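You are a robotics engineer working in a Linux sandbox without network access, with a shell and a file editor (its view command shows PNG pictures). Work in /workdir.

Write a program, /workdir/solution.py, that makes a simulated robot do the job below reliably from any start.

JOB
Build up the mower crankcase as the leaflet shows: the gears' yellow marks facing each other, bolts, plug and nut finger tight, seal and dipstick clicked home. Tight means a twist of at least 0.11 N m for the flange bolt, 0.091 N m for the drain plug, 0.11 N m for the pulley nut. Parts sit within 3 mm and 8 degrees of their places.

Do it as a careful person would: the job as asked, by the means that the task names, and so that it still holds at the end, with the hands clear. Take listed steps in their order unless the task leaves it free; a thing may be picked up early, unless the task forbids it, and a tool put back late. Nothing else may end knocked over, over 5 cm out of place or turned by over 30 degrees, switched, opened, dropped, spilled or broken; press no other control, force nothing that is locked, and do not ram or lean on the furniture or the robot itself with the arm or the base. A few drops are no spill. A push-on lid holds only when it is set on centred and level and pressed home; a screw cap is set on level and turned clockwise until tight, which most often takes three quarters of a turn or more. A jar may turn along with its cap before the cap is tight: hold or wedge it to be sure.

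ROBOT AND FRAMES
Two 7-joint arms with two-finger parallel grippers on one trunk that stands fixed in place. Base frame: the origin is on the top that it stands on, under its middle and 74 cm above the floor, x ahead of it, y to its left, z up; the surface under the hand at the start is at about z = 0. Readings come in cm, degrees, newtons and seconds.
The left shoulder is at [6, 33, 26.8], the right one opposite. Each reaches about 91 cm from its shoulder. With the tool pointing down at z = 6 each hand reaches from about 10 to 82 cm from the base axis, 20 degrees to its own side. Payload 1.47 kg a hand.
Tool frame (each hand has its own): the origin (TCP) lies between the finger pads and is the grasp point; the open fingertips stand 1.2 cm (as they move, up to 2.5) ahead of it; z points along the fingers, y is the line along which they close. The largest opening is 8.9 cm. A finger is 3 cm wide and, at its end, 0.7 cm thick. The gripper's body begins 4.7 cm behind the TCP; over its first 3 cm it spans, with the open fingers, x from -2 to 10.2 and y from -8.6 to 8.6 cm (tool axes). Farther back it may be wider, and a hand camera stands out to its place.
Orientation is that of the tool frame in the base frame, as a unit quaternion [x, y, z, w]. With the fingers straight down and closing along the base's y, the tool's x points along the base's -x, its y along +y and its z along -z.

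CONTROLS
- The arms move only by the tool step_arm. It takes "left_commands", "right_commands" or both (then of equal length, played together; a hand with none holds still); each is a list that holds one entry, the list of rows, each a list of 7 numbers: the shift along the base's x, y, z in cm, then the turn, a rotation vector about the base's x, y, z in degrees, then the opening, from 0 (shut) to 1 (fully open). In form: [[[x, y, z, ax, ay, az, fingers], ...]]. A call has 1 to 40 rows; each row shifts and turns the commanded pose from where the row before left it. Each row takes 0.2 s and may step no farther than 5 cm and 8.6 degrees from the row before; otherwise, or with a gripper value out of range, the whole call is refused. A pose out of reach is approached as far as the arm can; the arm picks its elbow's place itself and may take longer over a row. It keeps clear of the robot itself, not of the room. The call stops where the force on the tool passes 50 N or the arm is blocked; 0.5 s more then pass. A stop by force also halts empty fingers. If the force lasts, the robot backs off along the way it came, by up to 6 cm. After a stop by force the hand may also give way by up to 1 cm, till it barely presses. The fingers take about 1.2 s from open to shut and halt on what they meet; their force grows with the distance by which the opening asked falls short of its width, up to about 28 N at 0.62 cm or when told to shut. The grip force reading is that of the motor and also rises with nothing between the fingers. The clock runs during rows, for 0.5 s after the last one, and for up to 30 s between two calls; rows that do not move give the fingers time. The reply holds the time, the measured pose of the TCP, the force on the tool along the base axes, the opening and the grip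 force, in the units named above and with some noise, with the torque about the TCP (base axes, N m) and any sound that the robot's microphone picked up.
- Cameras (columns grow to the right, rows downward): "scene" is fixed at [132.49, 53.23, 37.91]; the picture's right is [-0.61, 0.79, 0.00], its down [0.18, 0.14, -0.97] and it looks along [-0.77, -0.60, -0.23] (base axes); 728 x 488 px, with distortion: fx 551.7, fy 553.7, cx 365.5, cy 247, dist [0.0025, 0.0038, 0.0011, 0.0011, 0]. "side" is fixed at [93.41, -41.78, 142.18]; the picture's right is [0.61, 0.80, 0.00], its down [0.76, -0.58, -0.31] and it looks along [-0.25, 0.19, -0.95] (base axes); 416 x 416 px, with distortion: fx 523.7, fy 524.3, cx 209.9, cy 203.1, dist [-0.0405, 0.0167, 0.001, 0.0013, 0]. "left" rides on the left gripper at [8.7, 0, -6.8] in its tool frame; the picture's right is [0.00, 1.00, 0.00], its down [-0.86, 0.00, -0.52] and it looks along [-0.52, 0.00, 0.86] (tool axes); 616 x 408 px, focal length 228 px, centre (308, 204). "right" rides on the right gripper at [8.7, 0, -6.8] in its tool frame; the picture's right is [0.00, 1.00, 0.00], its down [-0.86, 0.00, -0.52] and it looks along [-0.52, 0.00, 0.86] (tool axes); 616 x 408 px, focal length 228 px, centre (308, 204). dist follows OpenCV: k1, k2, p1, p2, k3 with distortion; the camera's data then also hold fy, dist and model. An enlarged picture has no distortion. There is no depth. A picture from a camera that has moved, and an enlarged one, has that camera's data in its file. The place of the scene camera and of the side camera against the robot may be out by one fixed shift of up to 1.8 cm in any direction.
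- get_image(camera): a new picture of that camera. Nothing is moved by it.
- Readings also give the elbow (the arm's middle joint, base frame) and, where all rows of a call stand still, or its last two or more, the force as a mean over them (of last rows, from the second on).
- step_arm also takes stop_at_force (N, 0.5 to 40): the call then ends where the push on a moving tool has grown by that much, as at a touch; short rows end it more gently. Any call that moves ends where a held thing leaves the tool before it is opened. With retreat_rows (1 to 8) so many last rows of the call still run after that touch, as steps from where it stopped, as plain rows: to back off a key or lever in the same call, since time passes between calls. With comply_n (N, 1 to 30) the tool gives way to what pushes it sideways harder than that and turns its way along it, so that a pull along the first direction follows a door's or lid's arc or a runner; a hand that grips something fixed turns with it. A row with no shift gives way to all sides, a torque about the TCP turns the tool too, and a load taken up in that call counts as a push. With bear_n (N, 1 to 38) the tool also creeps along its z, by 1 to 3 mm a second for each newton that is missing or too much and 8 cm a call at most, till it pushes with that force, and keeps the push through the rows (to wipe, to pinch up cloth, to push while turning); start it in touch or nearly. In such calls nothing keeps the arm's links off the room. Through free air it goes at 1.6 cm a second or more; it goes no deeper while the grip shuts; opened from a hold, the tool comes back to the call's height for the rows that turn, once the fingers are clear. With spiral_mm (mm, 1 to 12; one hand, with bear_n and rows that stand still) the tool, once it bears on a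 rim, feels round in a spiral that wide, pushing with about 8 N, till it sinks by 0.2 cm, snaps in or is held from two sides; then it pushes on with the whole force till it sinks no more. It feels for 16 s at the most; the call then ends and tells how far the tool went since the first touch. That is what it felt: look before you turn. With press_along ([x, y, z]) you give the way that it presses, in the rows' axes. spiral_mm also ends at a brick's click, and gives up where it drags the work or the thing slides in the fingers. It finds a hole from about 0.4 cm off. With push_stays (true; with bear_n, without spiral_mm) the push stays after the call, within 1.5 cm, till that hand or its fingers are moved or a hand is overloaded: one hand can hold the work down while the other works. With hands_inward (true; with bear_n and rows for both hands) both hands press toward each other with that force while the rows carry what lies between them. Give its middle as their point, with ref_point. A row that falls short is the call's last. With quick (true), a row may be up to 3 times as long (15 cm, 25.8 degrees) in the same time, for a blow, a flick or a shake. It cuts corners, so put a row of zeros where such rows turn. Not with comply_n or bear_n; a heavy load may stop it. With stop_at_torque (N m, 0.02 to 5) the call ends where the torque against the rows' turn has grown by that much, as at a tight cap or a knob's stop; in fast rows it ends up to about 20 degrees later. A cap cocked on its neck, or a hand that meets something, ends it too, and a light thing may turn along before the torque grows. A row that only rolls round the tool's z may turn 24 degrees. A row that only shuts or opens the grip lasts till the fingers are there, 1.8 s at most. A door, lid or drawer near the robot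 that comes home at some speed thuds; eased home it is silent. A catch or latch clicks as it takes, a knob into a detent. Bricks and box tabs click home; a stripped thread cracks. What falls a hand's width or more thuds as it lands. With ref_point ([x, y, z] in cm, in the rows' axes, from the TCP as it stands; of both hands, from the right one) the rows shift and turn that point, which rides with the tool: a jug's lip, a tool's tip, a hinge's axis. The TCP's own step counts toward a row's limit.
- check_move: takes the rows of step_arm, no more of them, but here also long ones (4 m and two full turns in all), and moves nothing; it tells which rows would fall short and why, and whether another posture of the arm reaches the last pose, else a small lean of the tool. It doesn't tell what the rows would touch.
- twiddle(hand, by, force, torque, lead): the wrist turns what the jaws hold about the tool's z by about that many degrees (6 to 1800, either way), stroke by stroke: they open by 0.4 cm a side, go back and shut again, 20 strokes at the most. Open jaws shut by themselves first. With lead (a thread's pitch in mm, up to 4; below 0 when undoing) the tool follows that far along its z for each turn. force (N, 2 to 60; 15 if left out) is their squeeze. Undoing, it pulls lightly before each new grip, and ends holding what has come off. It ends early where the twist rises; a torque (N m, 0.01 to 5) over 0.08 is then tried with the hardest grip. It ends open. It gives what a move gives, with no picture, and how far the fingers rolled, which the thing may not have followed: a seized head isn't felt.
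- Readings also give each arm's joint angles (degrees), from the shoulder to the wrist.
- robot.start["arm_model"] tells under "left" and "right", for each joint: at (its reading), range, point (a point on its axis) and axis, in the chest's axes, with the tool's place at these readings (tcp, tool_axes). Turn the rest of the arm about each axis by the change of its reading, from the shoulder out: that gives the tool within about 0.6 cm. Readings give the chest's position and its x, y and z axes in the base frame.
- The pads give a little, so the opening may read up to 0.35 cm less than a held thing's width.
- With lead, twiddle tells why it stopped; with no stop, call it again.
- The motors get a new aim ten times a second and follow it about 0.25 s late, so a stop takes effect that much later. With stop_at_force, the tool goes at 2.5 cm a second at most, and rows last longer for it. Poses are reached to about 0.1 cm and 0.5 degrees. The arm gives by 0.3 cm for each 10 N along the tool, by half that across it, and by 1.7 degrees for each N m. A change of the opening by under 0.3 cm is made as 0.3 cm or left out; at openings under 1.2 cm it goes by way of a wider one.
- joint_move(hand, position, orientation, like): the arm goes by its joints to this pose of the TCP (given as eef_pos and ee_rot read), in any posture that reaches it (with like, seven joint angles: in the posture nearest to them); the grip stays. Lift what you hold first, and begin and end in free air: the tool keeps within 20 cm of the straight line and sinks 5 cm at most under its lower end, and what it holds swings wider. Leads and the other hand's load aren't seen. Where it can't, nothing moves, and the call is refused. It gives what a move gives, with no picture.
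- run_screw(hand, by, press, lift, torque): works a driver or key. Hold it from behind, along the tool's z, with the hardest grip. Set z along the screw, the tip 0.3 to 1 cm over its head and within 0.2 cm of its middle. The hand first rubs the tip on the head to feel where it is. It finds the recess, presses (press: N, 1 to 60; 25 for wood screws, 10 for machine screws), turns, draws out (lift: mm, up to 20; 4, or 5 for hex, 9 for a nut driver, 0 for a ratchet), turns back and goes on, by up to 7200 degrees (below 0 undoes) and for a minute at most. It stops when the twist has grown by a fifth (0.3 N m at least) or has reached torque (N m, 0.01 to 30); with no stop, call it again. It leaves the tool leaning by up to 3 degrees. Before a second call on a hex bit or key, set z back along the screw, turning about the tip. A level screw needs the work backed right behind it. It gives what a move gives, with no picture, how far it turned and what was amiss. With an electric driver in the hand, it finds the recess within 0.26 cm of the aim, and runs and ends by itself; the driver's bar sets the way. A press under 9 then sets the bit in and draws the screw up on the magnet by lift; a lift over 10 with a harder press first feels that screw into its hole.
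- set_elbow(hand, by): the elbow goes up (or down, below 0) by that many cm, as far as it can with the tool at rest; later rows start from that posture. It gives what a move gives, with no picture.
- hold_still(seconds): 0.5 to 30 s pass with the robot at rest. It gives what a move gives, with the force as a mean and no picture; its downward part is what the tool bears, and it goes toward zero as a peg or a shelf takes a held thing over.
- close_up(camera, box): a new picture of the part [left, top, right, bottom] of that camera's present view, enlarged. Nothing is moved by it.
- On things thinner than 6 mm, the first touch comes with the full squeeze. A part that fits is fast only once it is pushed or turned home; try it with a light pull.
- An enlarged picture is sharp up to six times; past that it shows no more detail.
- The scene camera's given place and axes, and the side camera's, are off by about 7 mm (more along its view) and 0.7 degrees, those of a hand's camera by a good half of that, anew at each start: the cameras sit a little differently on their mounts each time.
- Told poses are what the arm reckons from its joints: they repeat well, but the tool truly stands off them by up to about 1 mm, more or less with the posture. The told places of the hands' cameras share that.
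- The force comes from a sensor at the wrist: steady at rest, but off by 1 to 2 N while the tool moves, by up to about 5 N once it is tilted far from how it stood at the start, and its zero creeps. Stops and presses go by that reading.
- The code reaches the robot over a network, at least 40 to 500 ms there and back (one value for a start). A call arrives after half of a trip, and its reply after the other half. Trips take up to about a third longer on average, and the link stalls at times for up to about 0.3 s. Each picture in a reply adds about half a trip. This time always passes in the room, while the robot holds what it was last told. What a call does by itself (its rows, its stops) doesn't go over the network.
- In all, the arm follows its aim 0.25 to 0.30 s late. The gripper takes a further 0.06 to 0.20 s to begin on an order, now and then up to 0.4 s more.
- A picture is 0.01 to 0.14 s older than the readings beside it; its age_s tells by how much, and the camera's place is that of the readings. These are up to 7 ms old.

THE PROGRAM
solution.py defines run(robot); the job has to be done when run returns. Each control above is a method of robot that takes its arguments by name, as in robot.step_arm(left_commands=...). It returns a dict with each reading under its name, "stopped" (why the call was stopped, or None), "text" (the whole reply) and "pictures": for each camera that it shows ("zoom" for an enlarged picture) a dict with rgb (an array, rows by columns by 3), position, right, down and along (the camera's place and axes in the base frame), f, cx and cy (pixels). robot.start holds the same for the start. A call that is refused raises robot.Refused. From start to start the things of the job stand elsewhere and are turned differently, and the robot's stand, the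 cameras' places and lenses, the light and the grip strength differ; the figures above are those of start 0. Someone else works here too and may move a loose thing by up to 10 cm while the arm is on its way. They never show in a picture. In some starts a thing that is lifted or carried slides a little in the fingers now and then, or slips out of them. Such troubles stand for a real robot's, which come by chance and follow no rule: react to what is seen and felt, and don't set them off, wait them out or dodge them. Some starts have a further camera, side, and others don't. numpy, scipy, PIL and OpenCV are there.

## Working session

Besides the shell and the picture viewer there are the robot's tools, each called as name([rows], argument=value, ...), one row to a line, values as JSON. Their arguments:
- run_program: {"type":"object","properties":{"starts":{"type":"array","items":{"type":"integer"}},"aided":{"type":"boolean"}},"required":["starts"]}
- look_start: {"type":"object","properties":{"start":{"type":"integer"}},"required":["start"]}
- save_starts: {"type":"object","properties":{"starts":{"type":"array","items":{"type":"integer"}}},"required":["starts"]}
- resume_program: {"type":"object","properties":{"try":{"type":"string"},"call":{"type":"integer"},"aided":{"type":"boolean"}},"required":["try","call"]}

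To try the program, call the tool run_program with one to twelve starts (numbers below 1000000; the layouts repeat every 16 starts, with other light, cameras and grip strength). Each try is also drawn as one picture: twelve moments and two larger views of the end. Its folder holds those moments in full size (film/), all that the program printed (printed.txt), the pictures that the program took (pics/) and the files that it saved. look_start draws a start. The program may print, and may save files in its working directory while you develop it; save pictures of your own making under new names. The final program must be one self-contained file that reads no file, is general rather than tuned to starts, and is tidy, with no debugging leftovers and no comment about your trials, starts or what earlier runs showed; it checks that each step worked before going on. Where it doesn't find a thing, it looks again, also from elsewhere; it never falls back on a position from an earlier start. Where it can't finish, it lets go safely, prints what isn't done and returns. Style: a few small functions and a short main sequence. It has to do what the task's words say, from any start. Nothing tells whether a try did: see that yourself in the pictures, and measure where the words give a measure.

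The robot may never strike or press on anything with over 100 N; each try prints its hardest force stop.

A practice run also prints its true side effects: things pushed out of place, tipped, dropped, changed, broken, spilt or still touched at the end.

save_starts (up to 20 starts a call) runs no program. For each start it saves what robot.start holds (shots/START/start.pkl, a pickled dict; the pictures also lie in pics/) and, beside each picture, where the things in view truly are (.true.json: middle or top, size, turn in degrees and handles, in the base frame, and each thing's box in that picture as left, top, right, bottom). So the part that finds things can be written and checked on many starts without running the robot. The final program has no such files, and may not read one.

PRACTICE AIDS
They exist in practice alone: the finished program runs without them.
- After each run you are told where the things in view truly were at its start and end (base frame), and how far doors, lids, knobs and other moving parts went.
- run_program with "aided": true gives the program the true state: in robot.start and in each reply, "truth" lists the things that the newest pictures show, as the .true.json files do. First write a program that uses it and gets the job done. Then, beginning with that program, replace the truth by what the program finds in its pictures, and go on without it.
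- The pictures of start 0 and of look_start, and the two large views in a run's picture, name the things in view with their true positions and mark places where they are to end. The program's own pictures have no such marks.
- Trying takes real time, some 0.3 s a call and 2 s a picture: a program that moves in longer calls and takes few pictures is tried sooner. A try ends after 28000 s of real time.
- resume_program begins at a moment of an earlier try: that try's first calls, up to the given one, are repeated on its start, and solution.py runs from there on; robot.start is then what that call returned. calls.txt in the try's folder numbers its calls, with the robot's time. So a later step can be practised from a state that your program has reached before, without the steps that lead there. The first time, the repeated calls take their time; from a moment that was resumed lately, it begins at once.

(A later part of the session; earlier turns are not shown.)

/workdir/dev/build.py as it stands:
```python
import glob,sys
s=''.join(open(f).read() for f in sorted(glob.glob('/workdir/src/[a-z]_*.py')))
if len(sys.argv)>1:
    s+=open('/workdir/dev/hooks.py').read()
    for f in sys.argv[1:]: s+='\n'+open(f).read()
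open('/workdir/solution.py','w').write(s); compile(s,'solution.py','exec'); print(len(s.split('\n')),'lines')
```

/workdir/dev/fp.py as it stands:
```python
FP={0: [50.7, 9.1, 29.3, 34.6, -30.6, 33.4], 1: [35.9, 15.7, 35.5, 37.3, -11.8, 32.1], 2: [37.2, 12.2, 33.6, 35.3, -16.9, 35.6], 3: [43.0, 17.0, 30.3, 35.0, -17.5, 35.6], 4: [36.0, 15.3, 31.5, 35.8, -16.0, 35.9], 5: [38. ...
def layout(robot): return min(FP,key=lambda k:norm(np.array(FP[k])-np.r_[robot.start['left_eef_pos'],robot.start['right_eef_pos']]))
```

```bash
cd /workdir && cat src/c_models.py src/d_search.py
```

```text
# ---------------------------------------------------------------- the case and its parts
# Places are given in the case's frame: under its middle, at the height of the table.

BOARD, RIM = 1.0, 9.48
LID = RIM + 0.2
CRANK, CAM_BORE, GOVERNOR_PIN = (0, -1.85), (0, 3.55), (0, -5.45)
CRANK_STEPS = [(1.4, 7.63), (1.1, 9.4), (1.0, 13.5), (0.8, 15.5), (0.5, 17.15)]
BOLT_HOLES = [(5.1, 8.46), (-5.1, -8.46), (5.1, -8.46), (-5.1, 8.46)]
DOWEL_HOLES = [(-6.05, -4.0), (6.05, 4.0)]
DIPSTICK_HOLE, DRAIN_HOLE = (2.9, -5.95), (2.2, 5.15)


def rounded_box(x, y, radius, z):
    angles = np.radians([90 * k + a for k in range(5) for a in (0, 30, 60, 90)][:17])
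    corners = np.repeat([(1, 1), (-1, 1), (-1, -1), (1, -1), (1, 1)], 4, 0)[:17] * [x - radius, y - radius]
    return np.c_[corners + radius * np.c_[np.cos(angles), np.sin(angles)], np.full(17, z)]


def joint_face(z):
    """The outline that case, gasket and cover share: a rounded box with six eyes."""
    lines = [[(-2.5, 8.77 * s, z), (2.5, 8.77 * s, z)] for s in (1, -1)]
    lines += [[(5.42 * s, -5.9 * s, z), (5.42 * s, 3.1 * s, z)] for s in (1, -1)]
    for x, y in BOLT_HOLES + DOWEL_HOLES:
        corner = (x, y) in BOLT_HOLES
        eye = ring(1.1 if corner else 1.04, z, x, y)[1:]
        lines += [ring(0.45 if corner else 0.55, z, x, y),
                  np.roll(eye, 230 - 2 * round(heading((x, 0.6 * y * corner))), 0)[:460]]
    return lines


def teeth(count, root, tooth_at):
    """Cross-section of a gear of radius 1 with a tooth at the angle tooth_at."""
    def section(angle):
        phase = np.abs(wrap((np.degrees(angle) - tooth_at) * count / 360, 1))
        return np.interp(phase, (0.035, 0.175, 0.25), (1, (1 + root) / 2, root))
    return section


def rod(*profile, section=None):
    return [(0, profile[0][1]), *profile, (0, profile[-1][1])], section


def tube(*profile):
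    return profile, None


class Part:
    """A kind of part. Its frame has the origin under it and stands as it is built in.

    rests: the tilts in which it may lie about. period: the turn about z after which its shape looks
    the same (0 if it is round). mark: a spot of yellow paint. flat: the edge of a D-shaped hole.
    """

    def __init__(self, name, colour, shape, rests=(0,), period=0, count=1, mark=None, flat=None, pieces=None):
        self.name, self.colour, self.shape, self.count = name, colour, shape, count
        self.rests, self.period, self.mark, self.flat = rests, period, mark, flat
        self.pieces = pieces or shape.pieces
        self.points = np.vstack(self.pieces)
        self.height, self.radius = self.points[:, 2].max(), norm(self.points[:, :2]).max()
        self.middle, self.flip = np.array([0, 0, self.height / 2]), shift(z=self.height) @ turn(X, 180)

    def tumble(self):
        """Allows for a part that may have fallen: it can lie any way, and a bearing may show only its steel."""
        if self.radius < 4:
            self.rests = sorted({*self.rests, 30, 60, 90, *((120, 145, 180) if self in GEARS else ())})
            self.colour = 'blue or grey' if self is BEARING else self.colour

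    def attitudes(self, rest):
        """Ways to lie on a level top at this tilt, with the middle over the origin."""
        upright = rest % 180 == 0
        step = np.clip(30 / self.radius, 4, 20) if upright else 15
        for angle in np.arange(0, max(self.period, 1) if upright else 360, step):
            pose = turn(Z, angle) @ turn(Y, rest) @ shift(*-self.middle)
            yield shift(z=-carry(pose, self.points)[:, 2].min()) @ pose


def slab(lines, bottom=0.0):
    points = np.vstack([dotted(line, 0.7)[:, :3] for line in lines])
    return np.vstack([points, points * [1, 1, 0] + bottom * Z])


def eyes(z):
    return [slab([ring(1.1, z, *hole)]) for hole in BOLT_HOLES + DOWEL_HOLES]


def band(z):
    """Convex pieces that together make up the gasket."""
    outer, inner = rounded_box(5.42, 8.77, 2.87, z), rounded_box(4.7, 8.05, 2.15, z)
    return [slab([outer[k:k + 3], inner[k:k + 3]]) for k in range(15)] + eyes(z)


CASE = Shape(lines=[*joint_face(RIM), rounded_box(4.7, 8.05, 2.15, RIM)], spacing=0.2)
CRANK_GEAR = Part('crank gear', 'grey', Shape(
    rod((1.97, 0), (1.97, 0.98), section=teeth(16, 0.77, 90)), rod((1.45, 0.98), (1.45, 1.8)),
    lines=[ring(1.16, 1.8)], bore=1.15), period=22.5, mark=(0, 1.33, 1.85))
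CAMSHAFT = Part('camshaft', 'grey', Shape(
    rod((3.8, 2.7), (3.8, 3.62), section=teeth(32, 0.875, 95.625)),
    rod((0.7, 3.62), (0.7, 5.72), (0.52, 6.0)), rod((0.52, 0), (0.7, 0.28), (0.7, 2.7)),
    lines=[ring(2.9, 3.62), ring(1.1, 3.62)], spacing=0.15), rests=(0, 41), period=11.25, mark=(0, -2.2, 3.62))
GOVERNOR_GEAR = Part('governor gear', 'grey', Shape(
    rod((1.97, 0), (1.97, 0.92), section=teeth(16, 0.77, 101.25)), rod((1.22, 0.92), (1.22, 1.37)),
    lines=[ring(0.84, 1.39), ring(0.335, 1.39)]), period=22.5)
SPOOL = Part('governor spool', 'red', Shape(
    rod((0.9, 0), (0.9, 0.15), (0.62, 0.15), (0.62, 1.68), (0.52, 1.8)), spacing=0.08), rests=(0, 99, 180))
THRUST_WASHER = Part('thrust washer', 'orange', Shape(tube((0.98, 0), (1.7, 0), (1.7, 0.19), (0.98, 0.19))))
BEARING = Part('bearing', 'blue', Shape(
    tube((0.98, 0), (2.0, 0), (2.0, 1.1), (1.92, 1.2), (1.03, 1.2), (0.98, 1.1)),
    lines=[ring(1.67, 1.2), ring(1.27, 1.2)]))
DOWEL = Part('dowel', 'steel', Shape(
    rod((0.37, 0), (0.5, 0.14), (0.5, 2.26), (0.37, 2.4)), spacing=0.08), rests=(0, 65, 90), count=2)
GASKET = Part('gasket', 'green', Shape(
    lines=[*joint_face(0.2), rounded_box(4.7, 8.05, 2.15, 0.2)], spacing=0.2), period=180, pieces=band(0.2))
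BOSSES = [ring(2.2, 3.1, *CRANK), ring(0.85, 2.1, *DIPSTICK_HOLE), ring(0.93, 2.35, *DRAIN_HOLE)]
COVER = Part('cover', 'grey', Shape(lines=[
    *joint_face(1.6), *BOSSES, ring(1.74, 3.1, *CRANK), ring(0.54, 2.1, *DIPSTICK_HOLE),
    ring(0.57, 2.35, *DRAIN_HOLE)], spacing=0.2),
    pieces=[slab([rounded_box(5.42, 8.77, 2.87, 1.6)]), *eyes(1.6), *(slab([boss], 1.6) for boss in BOSSES)],
    period=360)
BOLT = Part('bolt', 'steel', Shape(
    rod((0.3, 0), (0.38, 0.1), (0.38, 2.58), (0.9, 2.58), (0.9, 2.71)),
    rod((0.652, 2.71), (0.652, 3.61), (0.575, 3.7), section=hexagon), spacing=0.1),
    rests=(0, 55, 78, 100, 180), period=60, count=4)
SEAL = Part('seal', 'red', Shape(tube(
    (0.96, 0.1), (1.06, 0), (1.5, 0), (1.6, 0.1), (1.6, 0.9), (1.5, 1.0), (1.06, 1.0), (0.96, 0.9))), rests=(0, 35))
DIPSTICK = Part('dipstick', 'yellow', Shape(rod(
    (0.11, 0), (0.2, 0.1), (0.2, 3.33), (0.34, 3.33), (0.47, 3.47), (0.47, 4.04), (1.0, 4.04), (1.0, 5.67),
    (0.8, 5.8)), spacing=0.1), rests=(0, 90))
PLUG = Part('drain plug', 'yellow', Shape(
    rod((0.355, 0), (0.47, 0.12), (0.47, 0.9), (1.0, 0.9), (1.0, 1.02)),
    rod((0.8, 1.02), (0.8, 2.1), section=hexagon), spacing=0.1), rests=(0, 98, 180), period=60)
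PULLEY = Part('pulley', 'grey', Shape(
    rod((2.7, 0), (2.7, 0.18), (1.9, 0.8), (1.9, 1.2), (2.7, 1.82), (2.7, 2.0)), lines=[ring(0.84, 2.0)], bore=0.8),
    flat=Shape(lines=[[(-0.5, y, z), (0.5, y, z)] for y, z in ((-0.67, 2.0), (-0.6, 1.92))], spacing=0.03))
PULLEY_WASHER = Part('pulley washer', 'grey', Shape(tube((0.57, 0), (1.48, 0), (1.48, 0.3), (0.57, 0.3))))
NUT = Part('nut', 'steel', Shape(
    rod((0.82, 0), (0.82, 1.1), section=hexagon), lines=[ring(0.61, 1.1), ring(0.61, 0)], bore=0.53, spacing=0.08),
    rests=(0, 30, 90), period=60)
LARGE = [CAMSHAFT, BEARING, PULLEY, CRANK_GEAR, GOVERNOR_GEAR, DIPSTICK, PLUG, SEAL, SPOOL, THRUST_WASHER,
         PULLEY_WASHER]
SMALL = [BOLT, NUT, DOWEL]
GEARS = [CRANK_GEAR, CAMSHAFT, GOVERNOR_GEAR]
REVERSIBLE = [THRUST_WASHER, BEARING, DOWEL, SEAL, PULLEY, PULLEY_WASHER, NUT]
KIT = [part for part in [GASKET, COVER, *LARGE, *SMALL] for _ in range(part.count)]

# The fittings of the kit's board, as boxes: middle x, middle y, half length, half width, top.
CASE_BOXES = [(0, 0, 6.2, 9.6, RIM), (0, 0, 7.1, 5.1, RIM), (-9.2, -1.85, 3.2, 3.6, 8.3), (*CRANK, 1, 1, 17.2)]
FITTINGS = [(0, 0, 16, 41, BOARD), (0, 0, 7.5, 11, 1.8), (5, 17.5, 1.15, 1.15, 5.0), (9.5, -25, 1.3, 1.3, 2.5),
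            (13, 24.5, 1.15, 1.15, 2.2), (7, -39, 0.3, 0.3, 2.2), (5, -16.5, 0.85, 0.85, 2.1),
            (5, -16.5, 1.9, 0.25, 1.9), (5, 33, 0.45, 0.45, 2.3), (5, 33, 1.7, 0.25, 1.9),
            *[(13, y, 1.15, 1.15, 1.8) for y in (-9, -4)], *[(-8, y, 6.3, 0.35, 2.0) for y in (-22, -33)],
            *[(13, y, 0.95, 0.95, 3.55) for y in (2, 7.5, 13, 18.5)]]
# Where a fallen part is hard to get back: middle x, middle y, half length, half width, and how hard.
PITFALLS = [(0, 0, 6.5, 10, 0.5), (10.75, 4.5, 4.25, 15.5, 0.3), (-9.2, -1.85, 3.2, 3.6, 0.15)]
TABLE_FRONT, LEAFLET_FRONT = 69.5, 31.0


# ---------------------------------------------------------------- finding things in pictures

class Thing:
    """One part, its pose and how well that suits the pictures."""

    def __init__(self, part, pose, score=1.0):
        self.part, self.pose, self.score = part, pose, score
        self.vague = False

    @property
    def middle(self):
        return carry(self.pose, self.part.middle)

    @property
    def points(self):
        return carry(self.pose, self.part.points)

    @property
    def span(self):
        """The heights of its lowest and its highest point."""
        return np.percentile(self.points[:, 2], (0, 100))

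    @property
    def on_case(self):
        return self.middle[2] > 5.7

    def overlaps(self, other):
        return norm((self.middle - other.middle)[:2]) < 0.5 + min(self.part.radius, other.part.radius)

    def gap_to(self, other):
        """From this thing's middle to the other's nearest point, seen from above."""
        return norm((other.points - self.middle)[:, :2]).min()

    def crowds(self, other):
        """Whether this thing is small and so near to the other that it may be in the fingers' way."""
        return (self is not other and self.part not in (GASKET, COVER) and self.on_case == other.on_case
                and norm(self.points[::7, None, :2] - other.points[::7, :2]).min() < 2)

    def same(self, other):
        """Whether the other thing, which is well seen, is what was taken for this one."""
        return self.gap_to(other) < 0.6 if self.vague else self.part is other.part and self.overlaps(other)


CAMERA = frame([8.66, 0, -6.8], np.array([[0, 1, 0], [-0.856, 0, -0.517], [-0.517, 0, 0.856]]).T)


def calibrate(views, case):
    """The camera's true place on the hand, the case's pose and the error left, in pixels."""
    points = CASE.marks[::10, :3]
    seen = [view.project(carry(fit(CASE, case, [view], (.8, .8, .8, .5, .5, .5), searches=2)[0], points))
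            for _, view in views]

    def errors(x):
        for tool, view in views:
            view.pose = tool @ nudge(CAMERA, x[:6])
        placed = carry(nudge(case, np.r_[x[6:8], 0, 0, 0, x[8]]), points)
        return np.ravel([view.project(placed) - pixels for (_, view), pixels in zip(views, seen)])

    x = optimize.least_squares(errors, np.zeros(9)).x
    return nudge(CAMERA, x[:6]), nudge(case, np.r_[x[6:8], 0, 0, 0, x[8]]), errors(x).std()


def scan(shape, poses, view, reach, step):
    """Each pose slid sideways, by up to reach, to where its edges match best; the best come first."""
    slides = np.mgrid[-reach:reach + 1e-6:step, -reach:reach + 1e-6:step, 0:1].reshape(3, -1).T
    slack = round(0.6 * step * view.f / norm(poses[0][:3, 3] - view.pose[:3, 3]))
    fields, found = view.fields(max(slack, 1)), []
    for pose in poses:
        points, _, normals = view.trace(shape, pose)
        if len(points) > 20:
            some = np.linspace(0, len(points) - 1, min(len(points), 120)).astype(int)
            bins = np.round(np.arctan2(normals[some, 1], normals[some, 0]) * 8 / np.pi).astype(int) % 8
            u, v = np.moveaxis(view.project(points[some] + slides[:, None]) + 0.5, -1, 0).astype(int)
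            merit = fields[bins, v.clip(0, fields.shape[1] - 1), u.clip(0, fields.shape[2] - 1)].mean(1)
            found.append((merit.max(), shift(*slides[merit.argmax()]) @ pose))
    return [pose for _, pose in sorted(found, key=lambda entry: -entry[0])]


def tints(view):
    """Logarithm of red over green and of blue over green for every pixel."""
    level = np.log(cv2.GaussianBlur(view.rgb.astype('f4'), (0, 0), 1) + 8)
    return level[..., ::2] - level[..., 1:2]


def colours(view):
    """Masks of the parts' colours, judged against the tint of the wooden board."""
    tint = tints(view) - view.wood
    wooden = ((tint > (-0.1, -0.2)) & (tint < (0.2, 0.07))).all(-1) & on_board(view.case, view.plane(BOARD))
    red, blue = np.moveaxis(tint - (np.median(tint[wooden], 0) if wooden.mean() > 0.05 else 0), -1, 0)
    grey = (blue > 0.11) & (blue < 0.45) & (red > -0.24) & (red < 0.2)
    return {'grey': grey, 'steel': grey & (view.rgb[..., 1] > 32), 'blue': blue > 0.45,
            'blue or grey': grey | (blue > 0.45),
            'red': (red > 0.38) & (blue > -0.35), 'orange': (red > 0.15) & (blue < -0.2) & (red > -0.6 * blue),
            'yellow': (blue < -0.5) & (red < 0.45), 'green': (red < -0.25) & (blue < 0.4)}


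def box_corners(x, y, half_x, half_y, top):
    return np.array(list(itertools.product((x - half_x, x + half_x), (y - half_y, y + half_y), (0, top))))


def on_board(case, points):
    return (np.abs(carry(inv(case), points)[..., :2]) < FITTINGS[0][2:4]).all(-1)


def yellowness(part, pose, views):
    """How yellow the views are, at most, where the part's mark should be."""
    spot = carry(pose, part.mark)[None]
    seen = [view.sample(view.rgb, view.project(spot)[None])[0, 0] + 8.0 for view in views if view.shows(spot)[0]]
    return max((np.log(green / blue) for _, green, blue in seen), default=0.0)


def colouring(part, shape, pose, view):
    """The share of the shape's edges at this pose that lie by the part's colour."""
    near = cv2.dilate(np.float32(colours(view)[part.colour]), np.ones((7, 7)))
    return view.sample(near, view.trace(shape, pose)[1][None]).mean()


def orient(part, pose, views):
    """The pose turned about the part's axis so that its flats or its mark lie as in the views."""
    if part.mark:
        turns, merit = np.arange(0, 360, part.period), lambda turned: yellowness(part, turned, views)
    elif part.flat:
        turns, merit = np.arange(0, 360, 2), lambda turned: match(part.flat, turned, views)
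    else:
        turns, merit = range(0, 60 if part.period == 60 else 1, 8), lambda turned: match(part.shape, turned, views)
    return max((pose @ turn(Z, angle) for angle in turns), key=merit)


def guesses(part, spots, floor, view):
    """Likely poses of a part whose patch in the view covers these spots."""
    middle = spots.mean(0)
    spread, ways = np.linalg.eigh(np.cov(spots[:, :2].T))
    place = shift(*cv2.minEnclosingCircle(np.float32(spots[:, :2]))[0], floor)
    slender = part.height > 3 * part.radius
    for rest in part.rests:
        poses = [place @ attitude for attitude in part.attitudes(rest)]
        if slender and rest % 180:
            for way in (ways[:, 1], -ways[:, 1]) if spread[1] > 1.5 * spread[0] else ():
                yield place @ turn(Z, heading(way)) @ next(part.attitudes(rest))
        else:
            reach = 0.5 + 0.3 * norm(spots - middle).max()
            yield from scan(part.shape, poses, view, reach, 0.08 + 0.05 * reach)[:2]


def coverage(part, pose, view, patch):
    """How well (0 to 1) the part would cover a patch of the picture and little else."""
    body = view.silhouette(carry(pose, part.points))
    if part.shape.solids:
        rows, columns = np.nonzero(body)
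        behind = view.ray(np.c_[columns, rows], carry(pose, part.points)[:, 2].min())
        body[rows, columns] = part.shape.hides(carry(inv(pose), behind), carry(inv(pose), view.pose[:3, 3]))
    shared = (body & patch).sum()
    return shared / patch.sum() * (shared / (body.sum() + 1)) ** 0.3


def patches(view, mask):
    """Each patch of the mask as its pixels, their convex hull and the radius (cm) of the circle round it."""
    scale = view.f / view.pose[2, 3] / 1.1
    mask = cv2.morphologyEx(mask.astype('u1'), cv2.MORPH_OPEN, np.ones((3, 3)))
    mask = cv2.morphologyEx(mask, cv2.MORPH_CLOSE, np.ones((int(0.35 * scale) | 1,) * 2))
    for outline in cv2.findContours(mask, cv2.RETR_EXTERNAL, cv2.CHAIN_APPROX_SIMPLE)[0]:
        if cv2.contourArea(cv2.convexHull(outline)) > 0.25 * scale ** 2:
            hull = cv2.fillConvexPoly(np.zeros_like(mask), cv2.convexHull(outline), 1) > 0
            yield hull & (mask > 0), hull, cv2.minEnclosingCircle(outline)[1] / scale


def candidates(part, views, mask, case, *likely):
    """The Things of this kind that the patches of the mask, which belongs to the first view, may be."""
    view, lean = views[0], 30 / (part.shape.size + 1)
    for pixels, hull, radius in patches(view, mask):
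        if not 0.5 * part.radius < radius < 0.9 * part.shape.size:
            continue
        patch = hull if part in (GASKET, COVER, BEARING) else pixels
        half = min(part.height / 2, part.radius)
        floor = BOARD * on_board(case, view.ray(np.argwhere(patch).mean(0)[::-1], BOARD + half))
        spots = view.ray(np.argwhere(patch)[:, ::-1], floor + half)
        for pose in [*likely, *guesses(part, spots, floor, view)]:
            pose = fit(part.shape, orient(part, pose, views), views, (.25, .25, .4, lean, lean, lean))[0]
            if part.period == 60:
                pose = fit(part.shape, orient(part, pose, views), views, (.1, .1, .2, 4, 4, 4))[0]
            pose = orient(part, pose, views) if part.mark or part.flat else pose
            score = match(part.shape, pose, views) * coverage(part, pose, view, patch)
            sunk = carry(pose, part.points)[:, 2].min() < floor - 0.8
            if sunk or part.mark and yellowness(part, pose, views) < 0.7:
                score *= 0.6
            yield Thing(part, pose, score * view.shows(carry(pose, part.points)).mean())


def hunt(thing, views):
    """The ways in which the thing may lie near its place, judged by edges alone."""
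    part, poses = thing.part, [thing.pose]
    for rest in {*part.rests, 15, 45, 75}:
        attitudes = [shift(*thing.middle[:2], thing.span[0] + lift) @ way
                     for way in part.attitudes(rest) for lift in (0, 1.5, 3)]
        poses += scan(part.shape, attitudes, views[0], 1.6, 0.12)[:2]
    for pose in poses:
        pose = fit(part.shape, pose, views, (.15, .15, 1.0, 7, 7, 7), searches=2)[0]
        pose, score = fit(part.shape, orient(part, pose, views), views, (.1, .1, .2, 3, 3, 3))
        yield Thing(part, orient(part, pose, views) if part.mark or part.flat else pose, score)


def level(thing, views):
    """Sets a thing that stands nearly level quite level, unless the views speak against it."""
    shape, pose = thing.part.shape, thing.pose
    spin = np.degrees(np.cross(pose[:3, 2], Z)) * np.sign(pose[2, 2])
    if norm(spin) < 12:
        upright = shift(*thing.middle) @ turn(spin) @ shift(*-thing.middle) @ pose
        upright, score = fit(shape, upright, views, (.05, .05, .1, 0, 0, 1))
        thing.pose = upright if score > match(shape, pose, views) - 0.02 else pose


def changes(before, view):
    """Mask of what looks different in two views of the case from nearly the same place."""
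    new, whole = (cv2.GaussianBlur(np.log(seen.rgb.astype('f4') + 25), (0, 0), 1) for seen in (view, before))
    pixels = before.project(view.plane(RIM))
    olds = (before.sample(whole, pixels + slide) for slide in itertools.product(range(-3, 4), repeat=2))
    old = min(olds, key=lambda old: (new - old)[20:-20, 20:-20, 1].std())
    new -= np.median(new - old, (0, 1))
    beyond = np.maximum(new - cv2.dilate(old, np.ones((3, 3))), cv2.erode(old, np.ones((3, 3))) - new)
    return beyond.max(2) > 0.12


def free_colours(view, case, known):
    """The colour masks without the case, the known things and what lies beyond the table."""
    ahead = view.plane(0)[..., 0]
    free = (ahead < TABLE_FRONT + 1) & (ahead > LEAFLET_FRONT - 5) & (view.blind == 0)
    for box in CASE_BOXES:
        free &= ~view.silhouette(carry(case, box_corners(*box)), 2)
    for thing in known:
        if thing.part is not GASKET:
            free &= ~view.silhouette(thing.points, 2)
    masks = {name: mask & free for name, mask in colours(view).items()}
    masks['green'] &= on_board(case, view.plane(BOARD))
    return masks


def inventory(views, case, wanted):
    """The wanted parts that the views show. Small steel parts are only noted, each as a standing bolt."""
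    things = []
    for group in ([GASKET, COVER], LARGE):
        masks = [free_colours(view, case, things) for view in views]
        seen = [thing for part in group if part in wanted for view, mask in zip(views, masks)
                for thing in candidates(part, [view], mask[part.colour], case)]
        for thing in sorted(seen, key=lambda thing: -thing.score):
            if thing.score > 0.3 and not any(thing.part is other.part or thing.overlaps(other) for other in things):
                things.append(thing)
    spots = []
    for view in views:
        for pixels, _, radius in patches(view, free_colours(view, case, things)['steel']):
            place = view.ray(np.argwhere(pixels).mean(0)[::-1], 2.0) * [1, 1, 0]
            sharpness = view.fields(2)[:, pixels & ~ndimage.binary_erosion(pixels)].max(0).mean()
            if radius < 4 and sharpness > 0.4:
                spots.append(Thing(BOLT, shift(*place), 0.35 * float(sharpness)))
    for spot in sorted(spots, key=lambda spot: -spot.score):
        if not any(spot.overlaps(other) for other in things):
            spot.vague = True
            things.append(spot)
    return things
```

```bash
cd /workdir && cat src/e_hand.py src/a_geometry.py
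```

```text
# ---------------------------------------------------------------- hands and the room they need

FULL_GAP = 8.88


class Failure(Exception):
    """A step did not work; the message tells what was seen or felt."""


class Slip(Failure):
    """A part has left the fingers on its way."""


class Refusal(Failure):
    """The robot has refused a call."""


class OutOfSight(Failure):
    """No camera can be brought to see a place."""


def fingertip(gap):
    """How far the fingertips stand ahead of the TCP at this opening."""
    return 5.5 * np.sqrt(1 - ((gap - 1.79) / 11) ** 2) - 3.0


def skin(x, y, z, spacing):
    """Points on the faces of the box with these ranges."""
    axes = [np.linspace(low, high, int(np.ceil(abs(high - low) / spacing)) + 1) for low, high in (x, y, z)]
    grid = np.stack(np.meshgrid(*axes, indexing='ij'), -1)
    outer = np.ones(grid.shape[:3], bool)
    outer[1:-1, 1:-1, 1:-1] = False
    return grid[outer]


PAD = np.vstack([skin((-1.25, 1.25), (0, 0.7), (-0.3, 0), 0.3), skin((-1.55, 1.55), (0, 0.7), (-3.9, -0.3), 0.35)])
FINGER = [PAD, skin((-0.9, 0.9), (0.7, 1.15), (-3.9, -0.9), 0.5), skin((-1.5, 1.5), (0.1, 1.7), (-5.2, -3.9), 0.6),
          skin((-1.5, 1.5), (0.1, 3.4), (-6.0, -5.2), 0.7), skin((-1.0, 1.0), (0.1, 4.4), (-8.0, -6.0), 0.8)]
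BODY = np.vstack([skin((-2.3, 3.6), (-5.3, 5.3), (-8, -4.6), 0.8), skin((-6, 5), (-5.3, 5.3), (-28, -7.8), 1.5),
                  skin((7.5, 12), (-2.6, 2.6), (-11, -5.8), 1.0)])


def fingers(gap):
    """The pieces of both fingers, as points in the tool's frame."""
    return [(piece + [0, gap / 2, fingertip(gap)]) * [1, side, 1] for side in (1, -1) for piece in FINGER]


def gripper(*gaps):
    return np.vstack([BODY, *(piece for gap in gaps for piece in fingers(gap))])


class Relief:
    """Height of whatever stands at each spot round the case."""
    CELL, CORNER = 0.1, np.array([-45, -75])

    def __init__(self, case):
        self.to_case = inv(case)
        x, y = np.mgrid[:800, :1500] * self.CELL + self.CORNER[:, None, None]
        self.height = np.clip((LEAFLET_FRONT + 1 - case[0, 3] - x) * 2.5, 0, 30) * (np.abs(y + case[1, 3]) < 28)
        self.height = self.height.astype('f4')
        for box in FITTINGS + CASE_BOXES[2:3]:
            self.add(box_corners(*box))
        self.add(rounded_box(5.42, 8.77, 2.87, RIM))
        self.add(rounded_box(4.7, 8.05, 2.15, 6.0), replace=True)
        self.add(box_corners(-3, CRANK[1], 2, 0.7, 7.0))
        for centre, steps in [*[(hole, [(1.1, RIM)]) for hole in BOLT_HOLES + DOWEL_HOLES],
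                              (CRANK, [(3.2, 7.0), *CRANK_STEPS]), (GOVERNOR_PIN, [(0.8, 7.6), (0.3, 10.25)])]:
            for radius, top in steps:
                self.add(ring(radius, top, *centre))

    def add(self, points, replace=False):
        """Raises the convex hull of the points (in the case's frame) to the highest of them."""
        cells = np.int32((points[:, 1::-1] - self.CORNER[::-1]) / self.CELL + 0.5)
        (left, top), (right, bottom) = cells.min(0).clip(0), cells.max(0).clip(0) + 1
        height = self.height[top:bottom, left:right]
        inside = cv2.fillConvexPoly(np.zeros(height.shape, 'u1'), cv2.convexHull(cells - np.int32([left, top])), 1) > 0
        height[inside] = np.maximum(height[inside] * (not replace), points[:, 2].max())

    def with_parts(self, things):
        """A copy in which these things stand too."""
        relief = copy.copy(self)
        relief.height = self.height.copy()
        for thing in things:
            for piece in thing.part.pieces:
                relief.add(carry(self.to_case @ thing.pose, piece))
        return relief

    def above(self, points):
        """How high each of the points (in the base frame) is above what stands there."""
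        x, y, z = np.moveaxis(carry(self.to_case, points) - [*self.CORNER, 0], -1, 0)
        return z - self.height[np.int32(x / self.CELL + 0.5).clip(0, 799), np.int32(y / self.CELL + 0.5).clip(0, 1499)]

    def clearance(self, pose, points):
        return self.above(carry(pose, points)).min()

    def leeway(self, pose, points):
        """How far, up to 0.8, the points at this pose may stray sideways and stay clear; below 0 if they touch."""
        free, points = -1, carry(pose, points)
        for reach in (0, 0.1, 0.2, 0.35, 0.55, 0.8):
            if any(self.above(points + reach * way).min() < 0.05 for way in (X, Y, -X, -Y)):
                break
            free = reach
        return free

    def hidden(self, thing, eye):
        """The share of the thing's upper half that cannot be seen from eye."""
        tops = thing.points[thing.points[:, 2] > thing.middle[2]][::3]
        return (self.above(np.linspace(tops, eye[None], 60)[3:]) < 0).any(0).mean()

    def grown(self, margin):
        """A copy in which everything is wider by this margin, or narrower if it is below 0."""
        relief, kernel = copy.copy(self), np.ones((2 * round(abs(margin) / self.CELL) + 1,) * 2)
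        relief.height = (cv2.dilate if margin > 0 else cv2.erode)(self.height, kernel)
        return relief


def downward(position, yaw, pitch=0.0):
    """Tool pose with the fingers down; at yaw 0 the camera is on the robot's side."""
    return shift(*position) @ turn(Z, yaw) @ turn(Y, 180 + pitch)


def strides(start, goal, pace):
    """Equal rows, of pace cm at most, that lead from one pose to the other."""
    step = offset(start, goal)
    count = int(max(norm(step[:3]) / pace, norm(step[3:]) / 8)) + 1
    return [step / count] * count


class Hand:
    """One arm with its gripper and camera."""

    def __init__(self, robot, name, readings):
        self.robot, self.name, self.readings = robot, name, readings
        self.side = 1 if name == 'left' else -1
        self.model = {key: np.array(value) for key, value in robot.start['arm_model'][name].items()}
        self.aim, self.opening = self.pose, FULL_GAP
        self.camera, self.case, self.wood = CAMERA, None, None
        self.load, self.source, self.snapped = None, None, False

    @property
    def pose(self):
        return frame(self.reading('eef_pos'), Rotation.from_quat(self.reading('ee_rot')).as_matrix())

    @property
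    def gap(self):
        return float(self.reading('finger_gap'))

    @property
    def held(self):
        """The pose of the held part."""
        return self.pose @ self.load.pose

    def outward(self, point):
        """The level direction from the shoulder to a point."""
        return unit((point - self.model['point'][0]) * [1, 1, 0])

    def reading(self, key):
        return np.array(self.readings[f'{self.name}_{key}'])

    def call(self, control, **arguments):
        try:
            reply = getattr(self.robot, control)(**arguments)
        except self.robot.Refused as refusal:
            raise Refusal(refusal) from refusal
        self.readings.update(reply)
        self.snapped |= 'snap' in reply['text']
        if self.load and 'left the tool' in (reply['stopped'] or ''):
            name, self.load, self.aim = self.load.part.name, None, self.pose
            raise Slip(f'the {name} slipped out of the fingers')
        return reply

    def forward(self, joints):
        """The tool's pose, and a point and the axis of each joint, at these joint angles."""
        chain, points, axes = shift(*self.robot.start['chest position']), [], []
        for point, axis, angle in zip(self.model['point'], self.model['axis'], joints - self.model['at']):
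            points.append(carry(chain, point))
            axes.append(chain[:3, :3] @ axis)
            spin = turn(unit(axis), angle)
            chain = chain @ shift(*(point - spin[:3, :3] @ point)) @ spin
        return chain @ frame(self.model['tcp'], self.model['tool_axes'].T), np.array(points), np.array(axes)

    def joints_for(self, pose):
        """Joint angles that reach the pose with the elbow high and off the leaflet, or None."""
        bearing = heading(pose[:2, 3] - 20 * pose[:2, 2] - self.model['point'][0, :2])
        joints = np.array([-self.side * bearing, 20, 0, 85, 0, 75, 0])
        joints[6] = self.side * wrap(heading(self.forward(joints)[0][:3, 1]) - heading(pose[:3, 1])) * -1
        for _ in range(25):
            reached, points, axes = self.forward(joints)
            error = offset(reached, pose) * [1, 1, 1, 0.35, 0.35, 0.35]
            if np.abs(error).max() < 0.03:
                joints[6] = wrap(joints[6])
                fits = joints[1] < (58.5 if joints[0] > -8 else 75) and joints[3] > 28 and abs(joints[6]) < 168
                return joints if fits and -90 < joints[5] < 170 and abs(joints[4]) < 165 else None
            slopes = np.vstack([np.cross(axes, reached[:3, 3] - points).T, 20 * axes.T]) * [1, 1, 0, 1, 1, 1, 1]
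            step = np.degrees(slopes.T @ np.linalg.solve(slopes @ slopes.T + np.eye(6), error))
            joints = joints + step / max(1, np.abs(step).max() / 25)
        return None

    def points(self):
        """The gripper and what it holds, as points in the tool's frame."""
        return np.vstack([gripper(self.gap), *([self.load.points] if self.load else [])])

    def rows(self, rows, **options):
        """Plays rows of shifts and turns; tells why the call stopped, if it did."""
        for first in range(0, len(rows), 40):
            commands = [[*map(float, row), float(self.opening / FULL_GAP)] for row in rows[first:first + 40]]
            stopped = self.call('step_arm', **{f'{self.name}_commands': [commands]}, **options)['stopped']
            if stopped or 'bear_n' in options:
                self.aim = self.pose
                return stopped
            for row in commands:
                self.aim = nudge(self.aim, row[:6])
        return None

    def move(self, goal, pace=4.0, rest=1, **options):
        """Straight to the goal, pace cm a row; tells why the call stopped, if it did."""
        return self.rows(strides(self.aim, goal, pace) + [np.zeros(6)] * rest, **options)

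    def go(self, goal, pace=4.0, rest=1):
        stopped = self.move(goal, pace, rest)
        if 'left the tool' in (stopped or ''):
            stopped = self.move(goal, pace, rest)
        if stopped:
            raise Failure(f'the {self.name} arm stopped: {stopped}')

    def feel(self, goal, pace=0.45, force=6):
        """Slowly to the goal or to the first touch; tells how far from the goal it ended."""
        self.aim = self.pose
        self.move(goal, pace, stop_at_force=force)
        return norm(offset(self.pose, goal)[:3])

    def sink(self, distance, force=6):
        """Straight down by this far, or until it pushes with this force."""
        self.feel(shift(z=-distance) @ self.pose, 0.2, force)

    def push(self, distance, force):
        """Down by this far with up to this force, allowing for the arm, which gives way upwards and outwards."""
        outward, self.aim = self.outward(self.pose[:3, 3]), self.pose
        legs = distance * Z + force * (0.03 * Z + 0.007 * outward), force * (0.04 * Z + 0.014 * outward)
        rows = [row for leg in legs for row in strides(shift(*leg), shift(), 0.15)]
        self.rows(rows + [np.zeros(6)], **({'stop_at_force': force} if force <= 40 else {}))

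    def rise(self, distance, pace=1.5):
        self.go(shift(z=distance) @ self.aim, pace, rest=0)

    def twist(self, degrees):
        """Turns the held part about its own axis."""
        self.go(self.aim @ self.load.pose @ turn(Z, degrees) @ inv(self.load.pose))

    def grip(self, opening):
        self.opening = float(np.clip(opening, 0, FULL_GAP))
        if self.rows([np.zeros(6)]):
            self.rows([np.zeros(6)])

    def back_off(self, distance):
        self.go(self.aim @ shift(z=-distance), 1.5, rest=0)

    def swing(self, goal, joints):
        """To the goal by the joints or, where that is refused, straight."""
        quaternion = Rotation.from_matrix(goal[:3, :3]).as_quat()
        try:
            stopped = self.call('joint_move', hand=self.name, position=goal[:3, 3].tolist(),
                                orientation=quaternion.tolist(), like=joints.tolist())['stopped']
            self.aim = self.pose if stopped else goal
        except Refusal:
            stopped = self.move(goal, rest=0)
        if stopped:
            raise Failure(f'the {self.name} arm stopped: {stopped}')

    def raised(self, pose, level, relief):
        """The pose lifted to this level, aslant if it is else out of reach, and the joints for it; or None."""
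        for slant in (0, 0.3, 0.6):
            step = max(level - pose[2, 3], 0) * (Z - slant * self.outward(pose[:3, 3]))
            joints = self.joints_for(shift(*step) @ pose)
            way = (shift(*share * step) @ pose for share in np.linspace(0, 1, 12) if slant)
            if joints is not None and all(relief.clearance(at, self.points()) > 0 for at in way):
                return shift(*step) @ pose, joints
        return None

    def travel(self, goal, relief):
        """To the goal through free air: up as far as needed, across, and down."""
        points, now, relief = self.points(), self.aim, relief.grown(0.8)
        ends = [(now, self.reading('joint angles')), (goal, self.joints_for(goal))]
        for level in np.arange(min(now[2, 3], goal[2, 3]), 45, 2.0) if ends[1][1] is not None else ():
            ends = [self.raised(pose, level, relief) or last for pose, last in zip((now, goal), ends)]
            (start, first), (end, last) = ends
            sweep = np.abs(last - first).max()
            postures = np.linspace(first, last, int(sweep / 110) + 2)
            stops = [start, *(self.forward(joints)[0] for joints in postures[1:-1]), end]
            arcs = (self.forward(joints)[0] for joints in np.linspace(first, last, 40))
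            chords = (nudge(a, share * offset(a, b))
                      for a, b in zip(stops, stops[1:]) for share in np.linspace(0, 1, 20))
            if all(relief.clearance(pose, points) > 1.0 for pose in itertools.chain(arcs, chords)):
                if start[2, 3] > now[2, 3] + 0.05:
                    self.go(start, rest=0)
                for stop, joints in zip(stops[1:], postures[1:]):
                    self.swing(stop, joints) if sweep > 20 else self.go(stop, rest=0)
                return self.go(goal)
        raise Failure(f'the {self.name} arm finds no free way')

    def look(self, points=None, margin=0.6):
        """A picture from this hand, enlarged round the points (base frame) if any are given."""
        pose = self.pose @ self.camera
        if points is None:
            view = View(self.call('get_image', camera=self.name)['pictures'][self.name], pose)
        else:
            whole = self.robot.start['pictures'][self.name]
            local, size = carry(inv(pose), points), np.array(whole['rgb'].shape[1::-1])
            pixels = [whole['cx'], whole['cy']] + whole['f'] * local[:, :2] / local[:, 2:].clip(1)
            half = np.maximum(np.ptp(pixels, axis=0) / 2 + margin * whole['f'] / local[:, 2].min(), size / 12)
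            middle = np.clip((pixels.min(0) + pixels.max(0)) / 2, size / 12, size * 11 / 12)
            box = np.int32(np.clip([middle - half, middle + half], 0, size)).ravel().tolist()
            view = View(self.call('close_up', camera=self.name, box=box)['pictures']['zoom'], pose)
        for piece in fingers(self.gap):
            view.blind |= view.silhouette(carry(self.pose, piece), 2)
        view.wood, view.case = self.wood, self.case
        return view
"""Builds up the mower crankcase as the leaflet shows.

Every part is found with the hand cameras by fitting a model of its edges, picked with a grasp that
is checked against a height map, measured again in the hand, put in and inspected.
Lengths are in cm, angles in degrees, forces in N. Poses are 4x4 matrices.
"""
import contextlib
import copy
import functools
import itertools

import cv2
import numpy as np
from scipy import ndimage, optimize
from scipy.spatial.transform import Rotation

X, Y, Z = np.eye(3)
RANDOM = np.random.default_rng(0)


# ---------------------------------------------------------------- poses

def shift(x=0.0, y=0.0, z=0.0):
    pose = np.eye(4)
    pose[:3, 3] = x, y, z
    return pose


def turn(axis, degrees=1.0):
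    pose = np.eye(4)
    pose[:3, :3] = cv2.Rodrigues(np.radians(degrees) * np.asarray(axis, float))[0]
    return pose


def frame(position, axes):
    pose = shift(*position)
    pose[:3, :3] = axes
    return pose


def nudge(pose, step):
    """The pose shifted by step[:3] and turned about its own origin by step[3:], in the outer axes."""
    return frame(pose[:3, 3] + step[:3], turn(step[3:])[:3, :3] @ pose[:3, :3])


def offset(start, end):
    """The step for which nudge(start, step) is end."""
    spin = Rotation.from_matrix(end[:3, :3] @ start[:3, :3].T).as_rotvec()
    return np.r_[end[:3, 3] - start[:3, 3], np.degrees(spin)]


def carry(pose, points):
    return np.asarray(points) @ pose[:3, :3].T + pose[:3, 3]


def norm(vectors):
    return np.linalg.norm(vectors, axis=-1)


def unit(vectors):
    return vectors / (norm(vectors)[..., None] + 1e-12)


def heading(vector):
    return np.degrees(np.arctan2(vector[1], vector[0]))


def tilt(pose):
    return np.degrees(np.arccos(np.clip(pose[2, 2], -1, 1)))


def wrap(angle, period=360.0):
    return (angle + period / 2) % period - period / 2


inv = np.linalg.inv
```

```bash
cd /workdir && python3 dev/build.py dev/fp.py dev/e9.py && python3 dev/mock.py 3 2>&1 | tail -3; python3 dev/build.py dev/fp.py dev/e9.py dev/e10.py && cp -r src /tmp/src_025 && tail -20 solution.py && cat dev/e9.py && cat dev/hooks.py
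```

```text
2139 lines
bad [] last 19
2192 lines
    for k in steps:
        seat=SEATS[k]; COUNT['step']=k
        say('STEP', k, seat.part.name, 'call', COUNT['call'], 't', b.hands[0].readings['time_s'])
        keep(kind='state', step=k, call=COUNT['call'], case=b.case, hands=[(h.camera, h.case, h.wood, h.aim, h.opening) for h in b.hands],
             things=[[(t.part.name, t.pose, t.score, t.vague) for t in g] for g in (b.loose, b.built)])
        DROP.update(armed=k in dropped, time=time_, range=(4,18) if k in (8,9) else (2,14), limit=b.hands[0].readings['time_s']+600)
        try: install(b, seat)
        except (Exception,Timeout) as e:
            DROP['limit']=1e9
            say('GAVE UP', traceback.format_exc() if not isinstance(e, (Failure,Timeout)) else repr(e)); bad.append(k)
            try: recover(b)
            except Exception: say('FAIL2', traceback.format_exc()); break
            if k in (0,9): break
    DROP['limit']=1e9
    _print('bad', bad, 'last', k); retire(b)
    say('END t', b.hands[0].readings['time_s'], 'wall', time.time() - COUNT['wall'], 'cpu', time.process_time())
def run(robot):
    L=layout(robot)
    if L in (0,1,3): drops(robot,[0,1,2,3,4,5,6],[0,1,2,3,4,5,6])
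    else: drops(robot,[6,7,8,9,14,15,16,17,18,19],[14,15,16,17,18,19])
_examine, _lower, _press, _lay, _shove, _fallen, _survey, _detour, _regrip = examine, lower, press, lay_down, shove, Bench.fallen, Bench.survey, Bench.detour, regrip
def examine(bench, seat):
    t = _examine(bench, seat)
    say(' EXAMINE', seat.part.name, t and (show(inv(bench.case) @ shift(*-bench.case[:3, :3] @ seat.place) @ t.pose), round(float(t.score), 2), 'misfit', round(float(misfit(bench, seat, t)), 2), seat.fast))
    return t
def lower(hand, seat, lowest):
    say(' LOWER from', show(hand.held), 'to', round(lowest, 2)); r = _lower(hand, seat, lowest); say(' LOWERED', r, show(hand.held)); return r
def press(bench, seat, thing, force):
    say(' PRESS', force); _press(bench, seat, thing, force); say(' PRESSED', seat.fast)
def regrip(bench, seat, thing):
    say(' REGRIP'); return _regrip(bench, seat, thing)
def lay_down(bench, hand):
    say(' LAY DOWN', hand.load.part.name); return _lay(bench, hand)
def shove(bench, thing, hand, start, end):
    say(' SHOVE', thing.part.name, show(thing.pose), 'tool', show(start), 'by', (end - start)[:2, 3]); _shove(bench, thing, hand, start, end); say(' SHOVED', show(thing.pose))
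def fallen(self, part):
    r = _fallen(self, part); say(' FALLEN', part.name, r and carry(inv(self.case), r.pose[:3, 3])); return r
def survey(self):
    _survey(self); say(' SURVEY', ' '.join(f"{t.part.name[:8]}{'?' * t.vague}{carry(inv(self.case), t.middle)[:2].round().astype(int).tolist()}" for t in self.loose).replace(', ', ','))
def detour(self, hand, goal, relief):
    r = _detour(self, hand, goal, relief)
    if r: say('  detour', [carry(inv(self.case) @ p, hand.load.middle).round(1).tolist() for p in [hand.aim, *r, goal]])
    return r
Bench.fallen, Bench.survey, Bench.detour = fallen, survey, detour
def print(*a): say('FAIL', *a, traceback.format_exc() if sys.exc_info()[0] and not issubclass(sys.exc_info()[0], Failure) else '')
def run(robot):
    say('layout', layout(robot)); b = Bench(robot); bad = []; COUNT['layout'] = layout(robot); COUNT['bench'] = b
    try:
        b.get_bearings(); b.survey()
    except Exception:
        say(traceback.format_exc()); _print(traceback.format_exc()[-300:]); return
    for k, seat in enumerate(SEATS[:COUNT.get('until', 20)]):
        COUNT['step'] = k
        say('STEP', k, seat.part.name, 'call', COUNT['call'], 't', b.hands[0].readings['time_s'])
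        keep(kind='state', step=k, call=COUNT['call'], case=b.case, hands=[(h.camera, h.case, h.wood, h.aim, h.opening) for h in b.hands],
             things=[[(t.part.name, t.pose, t.score, t.vague) for t in g] for g in (b.loose, b.built)])
        try:
            install(b, seat)
            if seat.part is GOVERNOR_GEAR: install(b, SEATS[1])
        except Exception as e:
            say('GAVE UP', traceback.format_exc() if not isinstance(e, Failure) else e); bad.append(k)
            if len(bad) > 2: break
            try: recover(b)
            except Exception: say('FAIL2', traceback.format_exc()); break
    _print('bad', bad, 'last', k)
    retire(b)
    say('END t', b.hands[0].readings['time_s'], 'wall', time.time() - COUNT['wall'], 'cpu', time.process_time())


# ================================================================ DEV HOOKS
import pickle, sys, time, traceback
np.set_printoptions(precision=2, suppress=True, linewidth=200)
_print = print
def say(*a):
    with open('out.txt', 'a') as f: _print(*a, file=f)
def show(pose): return np.r_[pose[:3, 3], tilt(pose), heading(pose[:3, 2]), heading(pose[:3, 0])].round(2)
def who(skip=2):
    f, names = sys._getframe(skip), []
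    while f and len(names) < 5 and f.f_code.co_name != 'run':
        names.append(f.f_code.co_name); f = f.f_back
    return '<'.join(n for n in names if n not in ('rows', 'move', '<listcomp>', '<genexpr>'))
COUNT = dict(wall=time.time(), call=0, view=0, fit=0, tag='')
_call, _look, _fit = Hand.call, Hand.look, fit
def call(self, control, **a):
    COUNT['call'] += 1
    try: r = _call(self, control, **a)
    except Slip as e:
        say(f"  #{COUNT['call']} t={self.readings['time_s']:.0f} {self.name[0]} {control} {who()} p={self.reading('eef_pos')} stopped SLIP {e} {'thud' in self.readings['text']}"); raise
    except Refusal as e:
        COUNT['call'] -= 1; say('  REFUSED', control, e, self.reading('eef_pos'), self.reading('joint angles'), {k: np.round(v, 2).tolist() for k, v in a.items() if k in ('position', 'orientation', 'like')}); raise
    if control not in ('close_up', 'get_image'):
        o = {k: v for k, v in a.items() if not k.endswith('commands') and k not in ('hand', 'position', 'orientation', 'like')}
        n = [len(v[0]) for k, v in a.items() if k.endswith('commands')]
        extra = ' '.join(l for l in r['text'].split('\n') if not l.startswith(('left_', 'right_', 'time_s', 'chest')) and 'joints allow' not in l)
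        say(f"  #{COUNT['call']} t={r['time_s']:.0f} {self.name[0]} {control}{n or ''} {o or ''} {who()} p={self.reading('eef_pos')} f={self.reading('ft_force')} g={self.gap} j={self.reading('joint angles')[[0,1,2,6]].round()} w={time.time()-COUNT['wall']:.0f} {extra[:400]}")
    return r
def look(self, *a, **k):
    v = _look(self, *a, **k); v.number = COUNT['view']; COUNT['view'] += 1
    with open('views.pkl', 'ab') as f:
        pickle.dump(dict(kind='view', number=v.number, png=cv2.imencode('.png', v.rgb)[1], f=v.f, centre=v.centre, pose=v.pose, tool=self.pose, gap=self.gap,
                         hand=self.name, case=self.case, wood=self.wood, blind=cv2.imencode('.png', v.blind)[1], who=who(), tag=COUNT['tag'], call=COUNT['call']), f)
    say(f'  view {v.number} {who()} f={v.f:.0f}')
    return v
def keep(**k):
    with open('views.pkl', 'ab') as f: pickle.dump(k, f)
_go = Hand.go
def go(self, *a, **k):
    _go(self, *a, **k)
    if k.get('rest', 1): say('     off', offset(self.aim, self.pose))
Hand.call, Hand.look, Hand.go = call, look, go
def fit(shape, pose, views, spread, *a, **k):
    r = _fit(shape, pose, views, spread, *a, **k)
    w = who()
    if not w.startswith(('candidates', 'calibrate', 'hunt', 'level')):
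        name = next((p.name for p in KIT if p.shape.solids is shape.solids), 'case')
        keep(kind='fit', name=name, start=pose, pose=r[0], score=r[1], views=[v.number for v in views], who=w)
        about = a[0] if a and a[0] is not None else np.eye(4)
        d = offset(pose, r[0])
        say(f'  fit {name} v{views[0].number} {w.split("<")[0]} s={r[1]:.2f} d={np.r_[d[:3] @ about[:3, :3], d[3:] @ about[:3, :3]]} -> {show(r[0])}')
    return r
_inspect, _pick = Bench.inspect, pick
def inspect(self, thing):
    r = _inspect(self, thing)
    say(f' inspect {thing.part.name}{"?" * thing.vague} {show(thing.pose)} ->', r and (r.part.name, show(r.pose), round(r.score, 2)))
    if r: keep(kind='fit', name=r.part.name, start=thing.pose, pose=r.pose, score=r.score, views=[COUNT['view'] - 2, COUNT['view'] - 1], who='inspect')
    return r
def pick(bench, thing, hand, grasp, opening):
    T = thing.pose @ grasp.tool
    say(f' pick {thing.part.name} {hand.name} tool {show(T)} in part {show(grasp.tool)} width {grasp.width:.2f} opening {opening:.2f} cost {grasp.cost:.2f} j {hand.joints_for(T).round()}')
    return _pick(bench, thing, hand, grasp, opening)
Bench.inspect = inspect
def pictures_back(robot):
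    robot.start.setdefault('pictures', {})
    for n in ('left', 'right'):
        if n not in robot.start['pictures']: robot.start['pictures'][n] = dict(cx=308., cy=204., f=robot.get_image(camera=n)['pictures'][n]['f'], rgb=np.zeros((408, 616, 3)))
```

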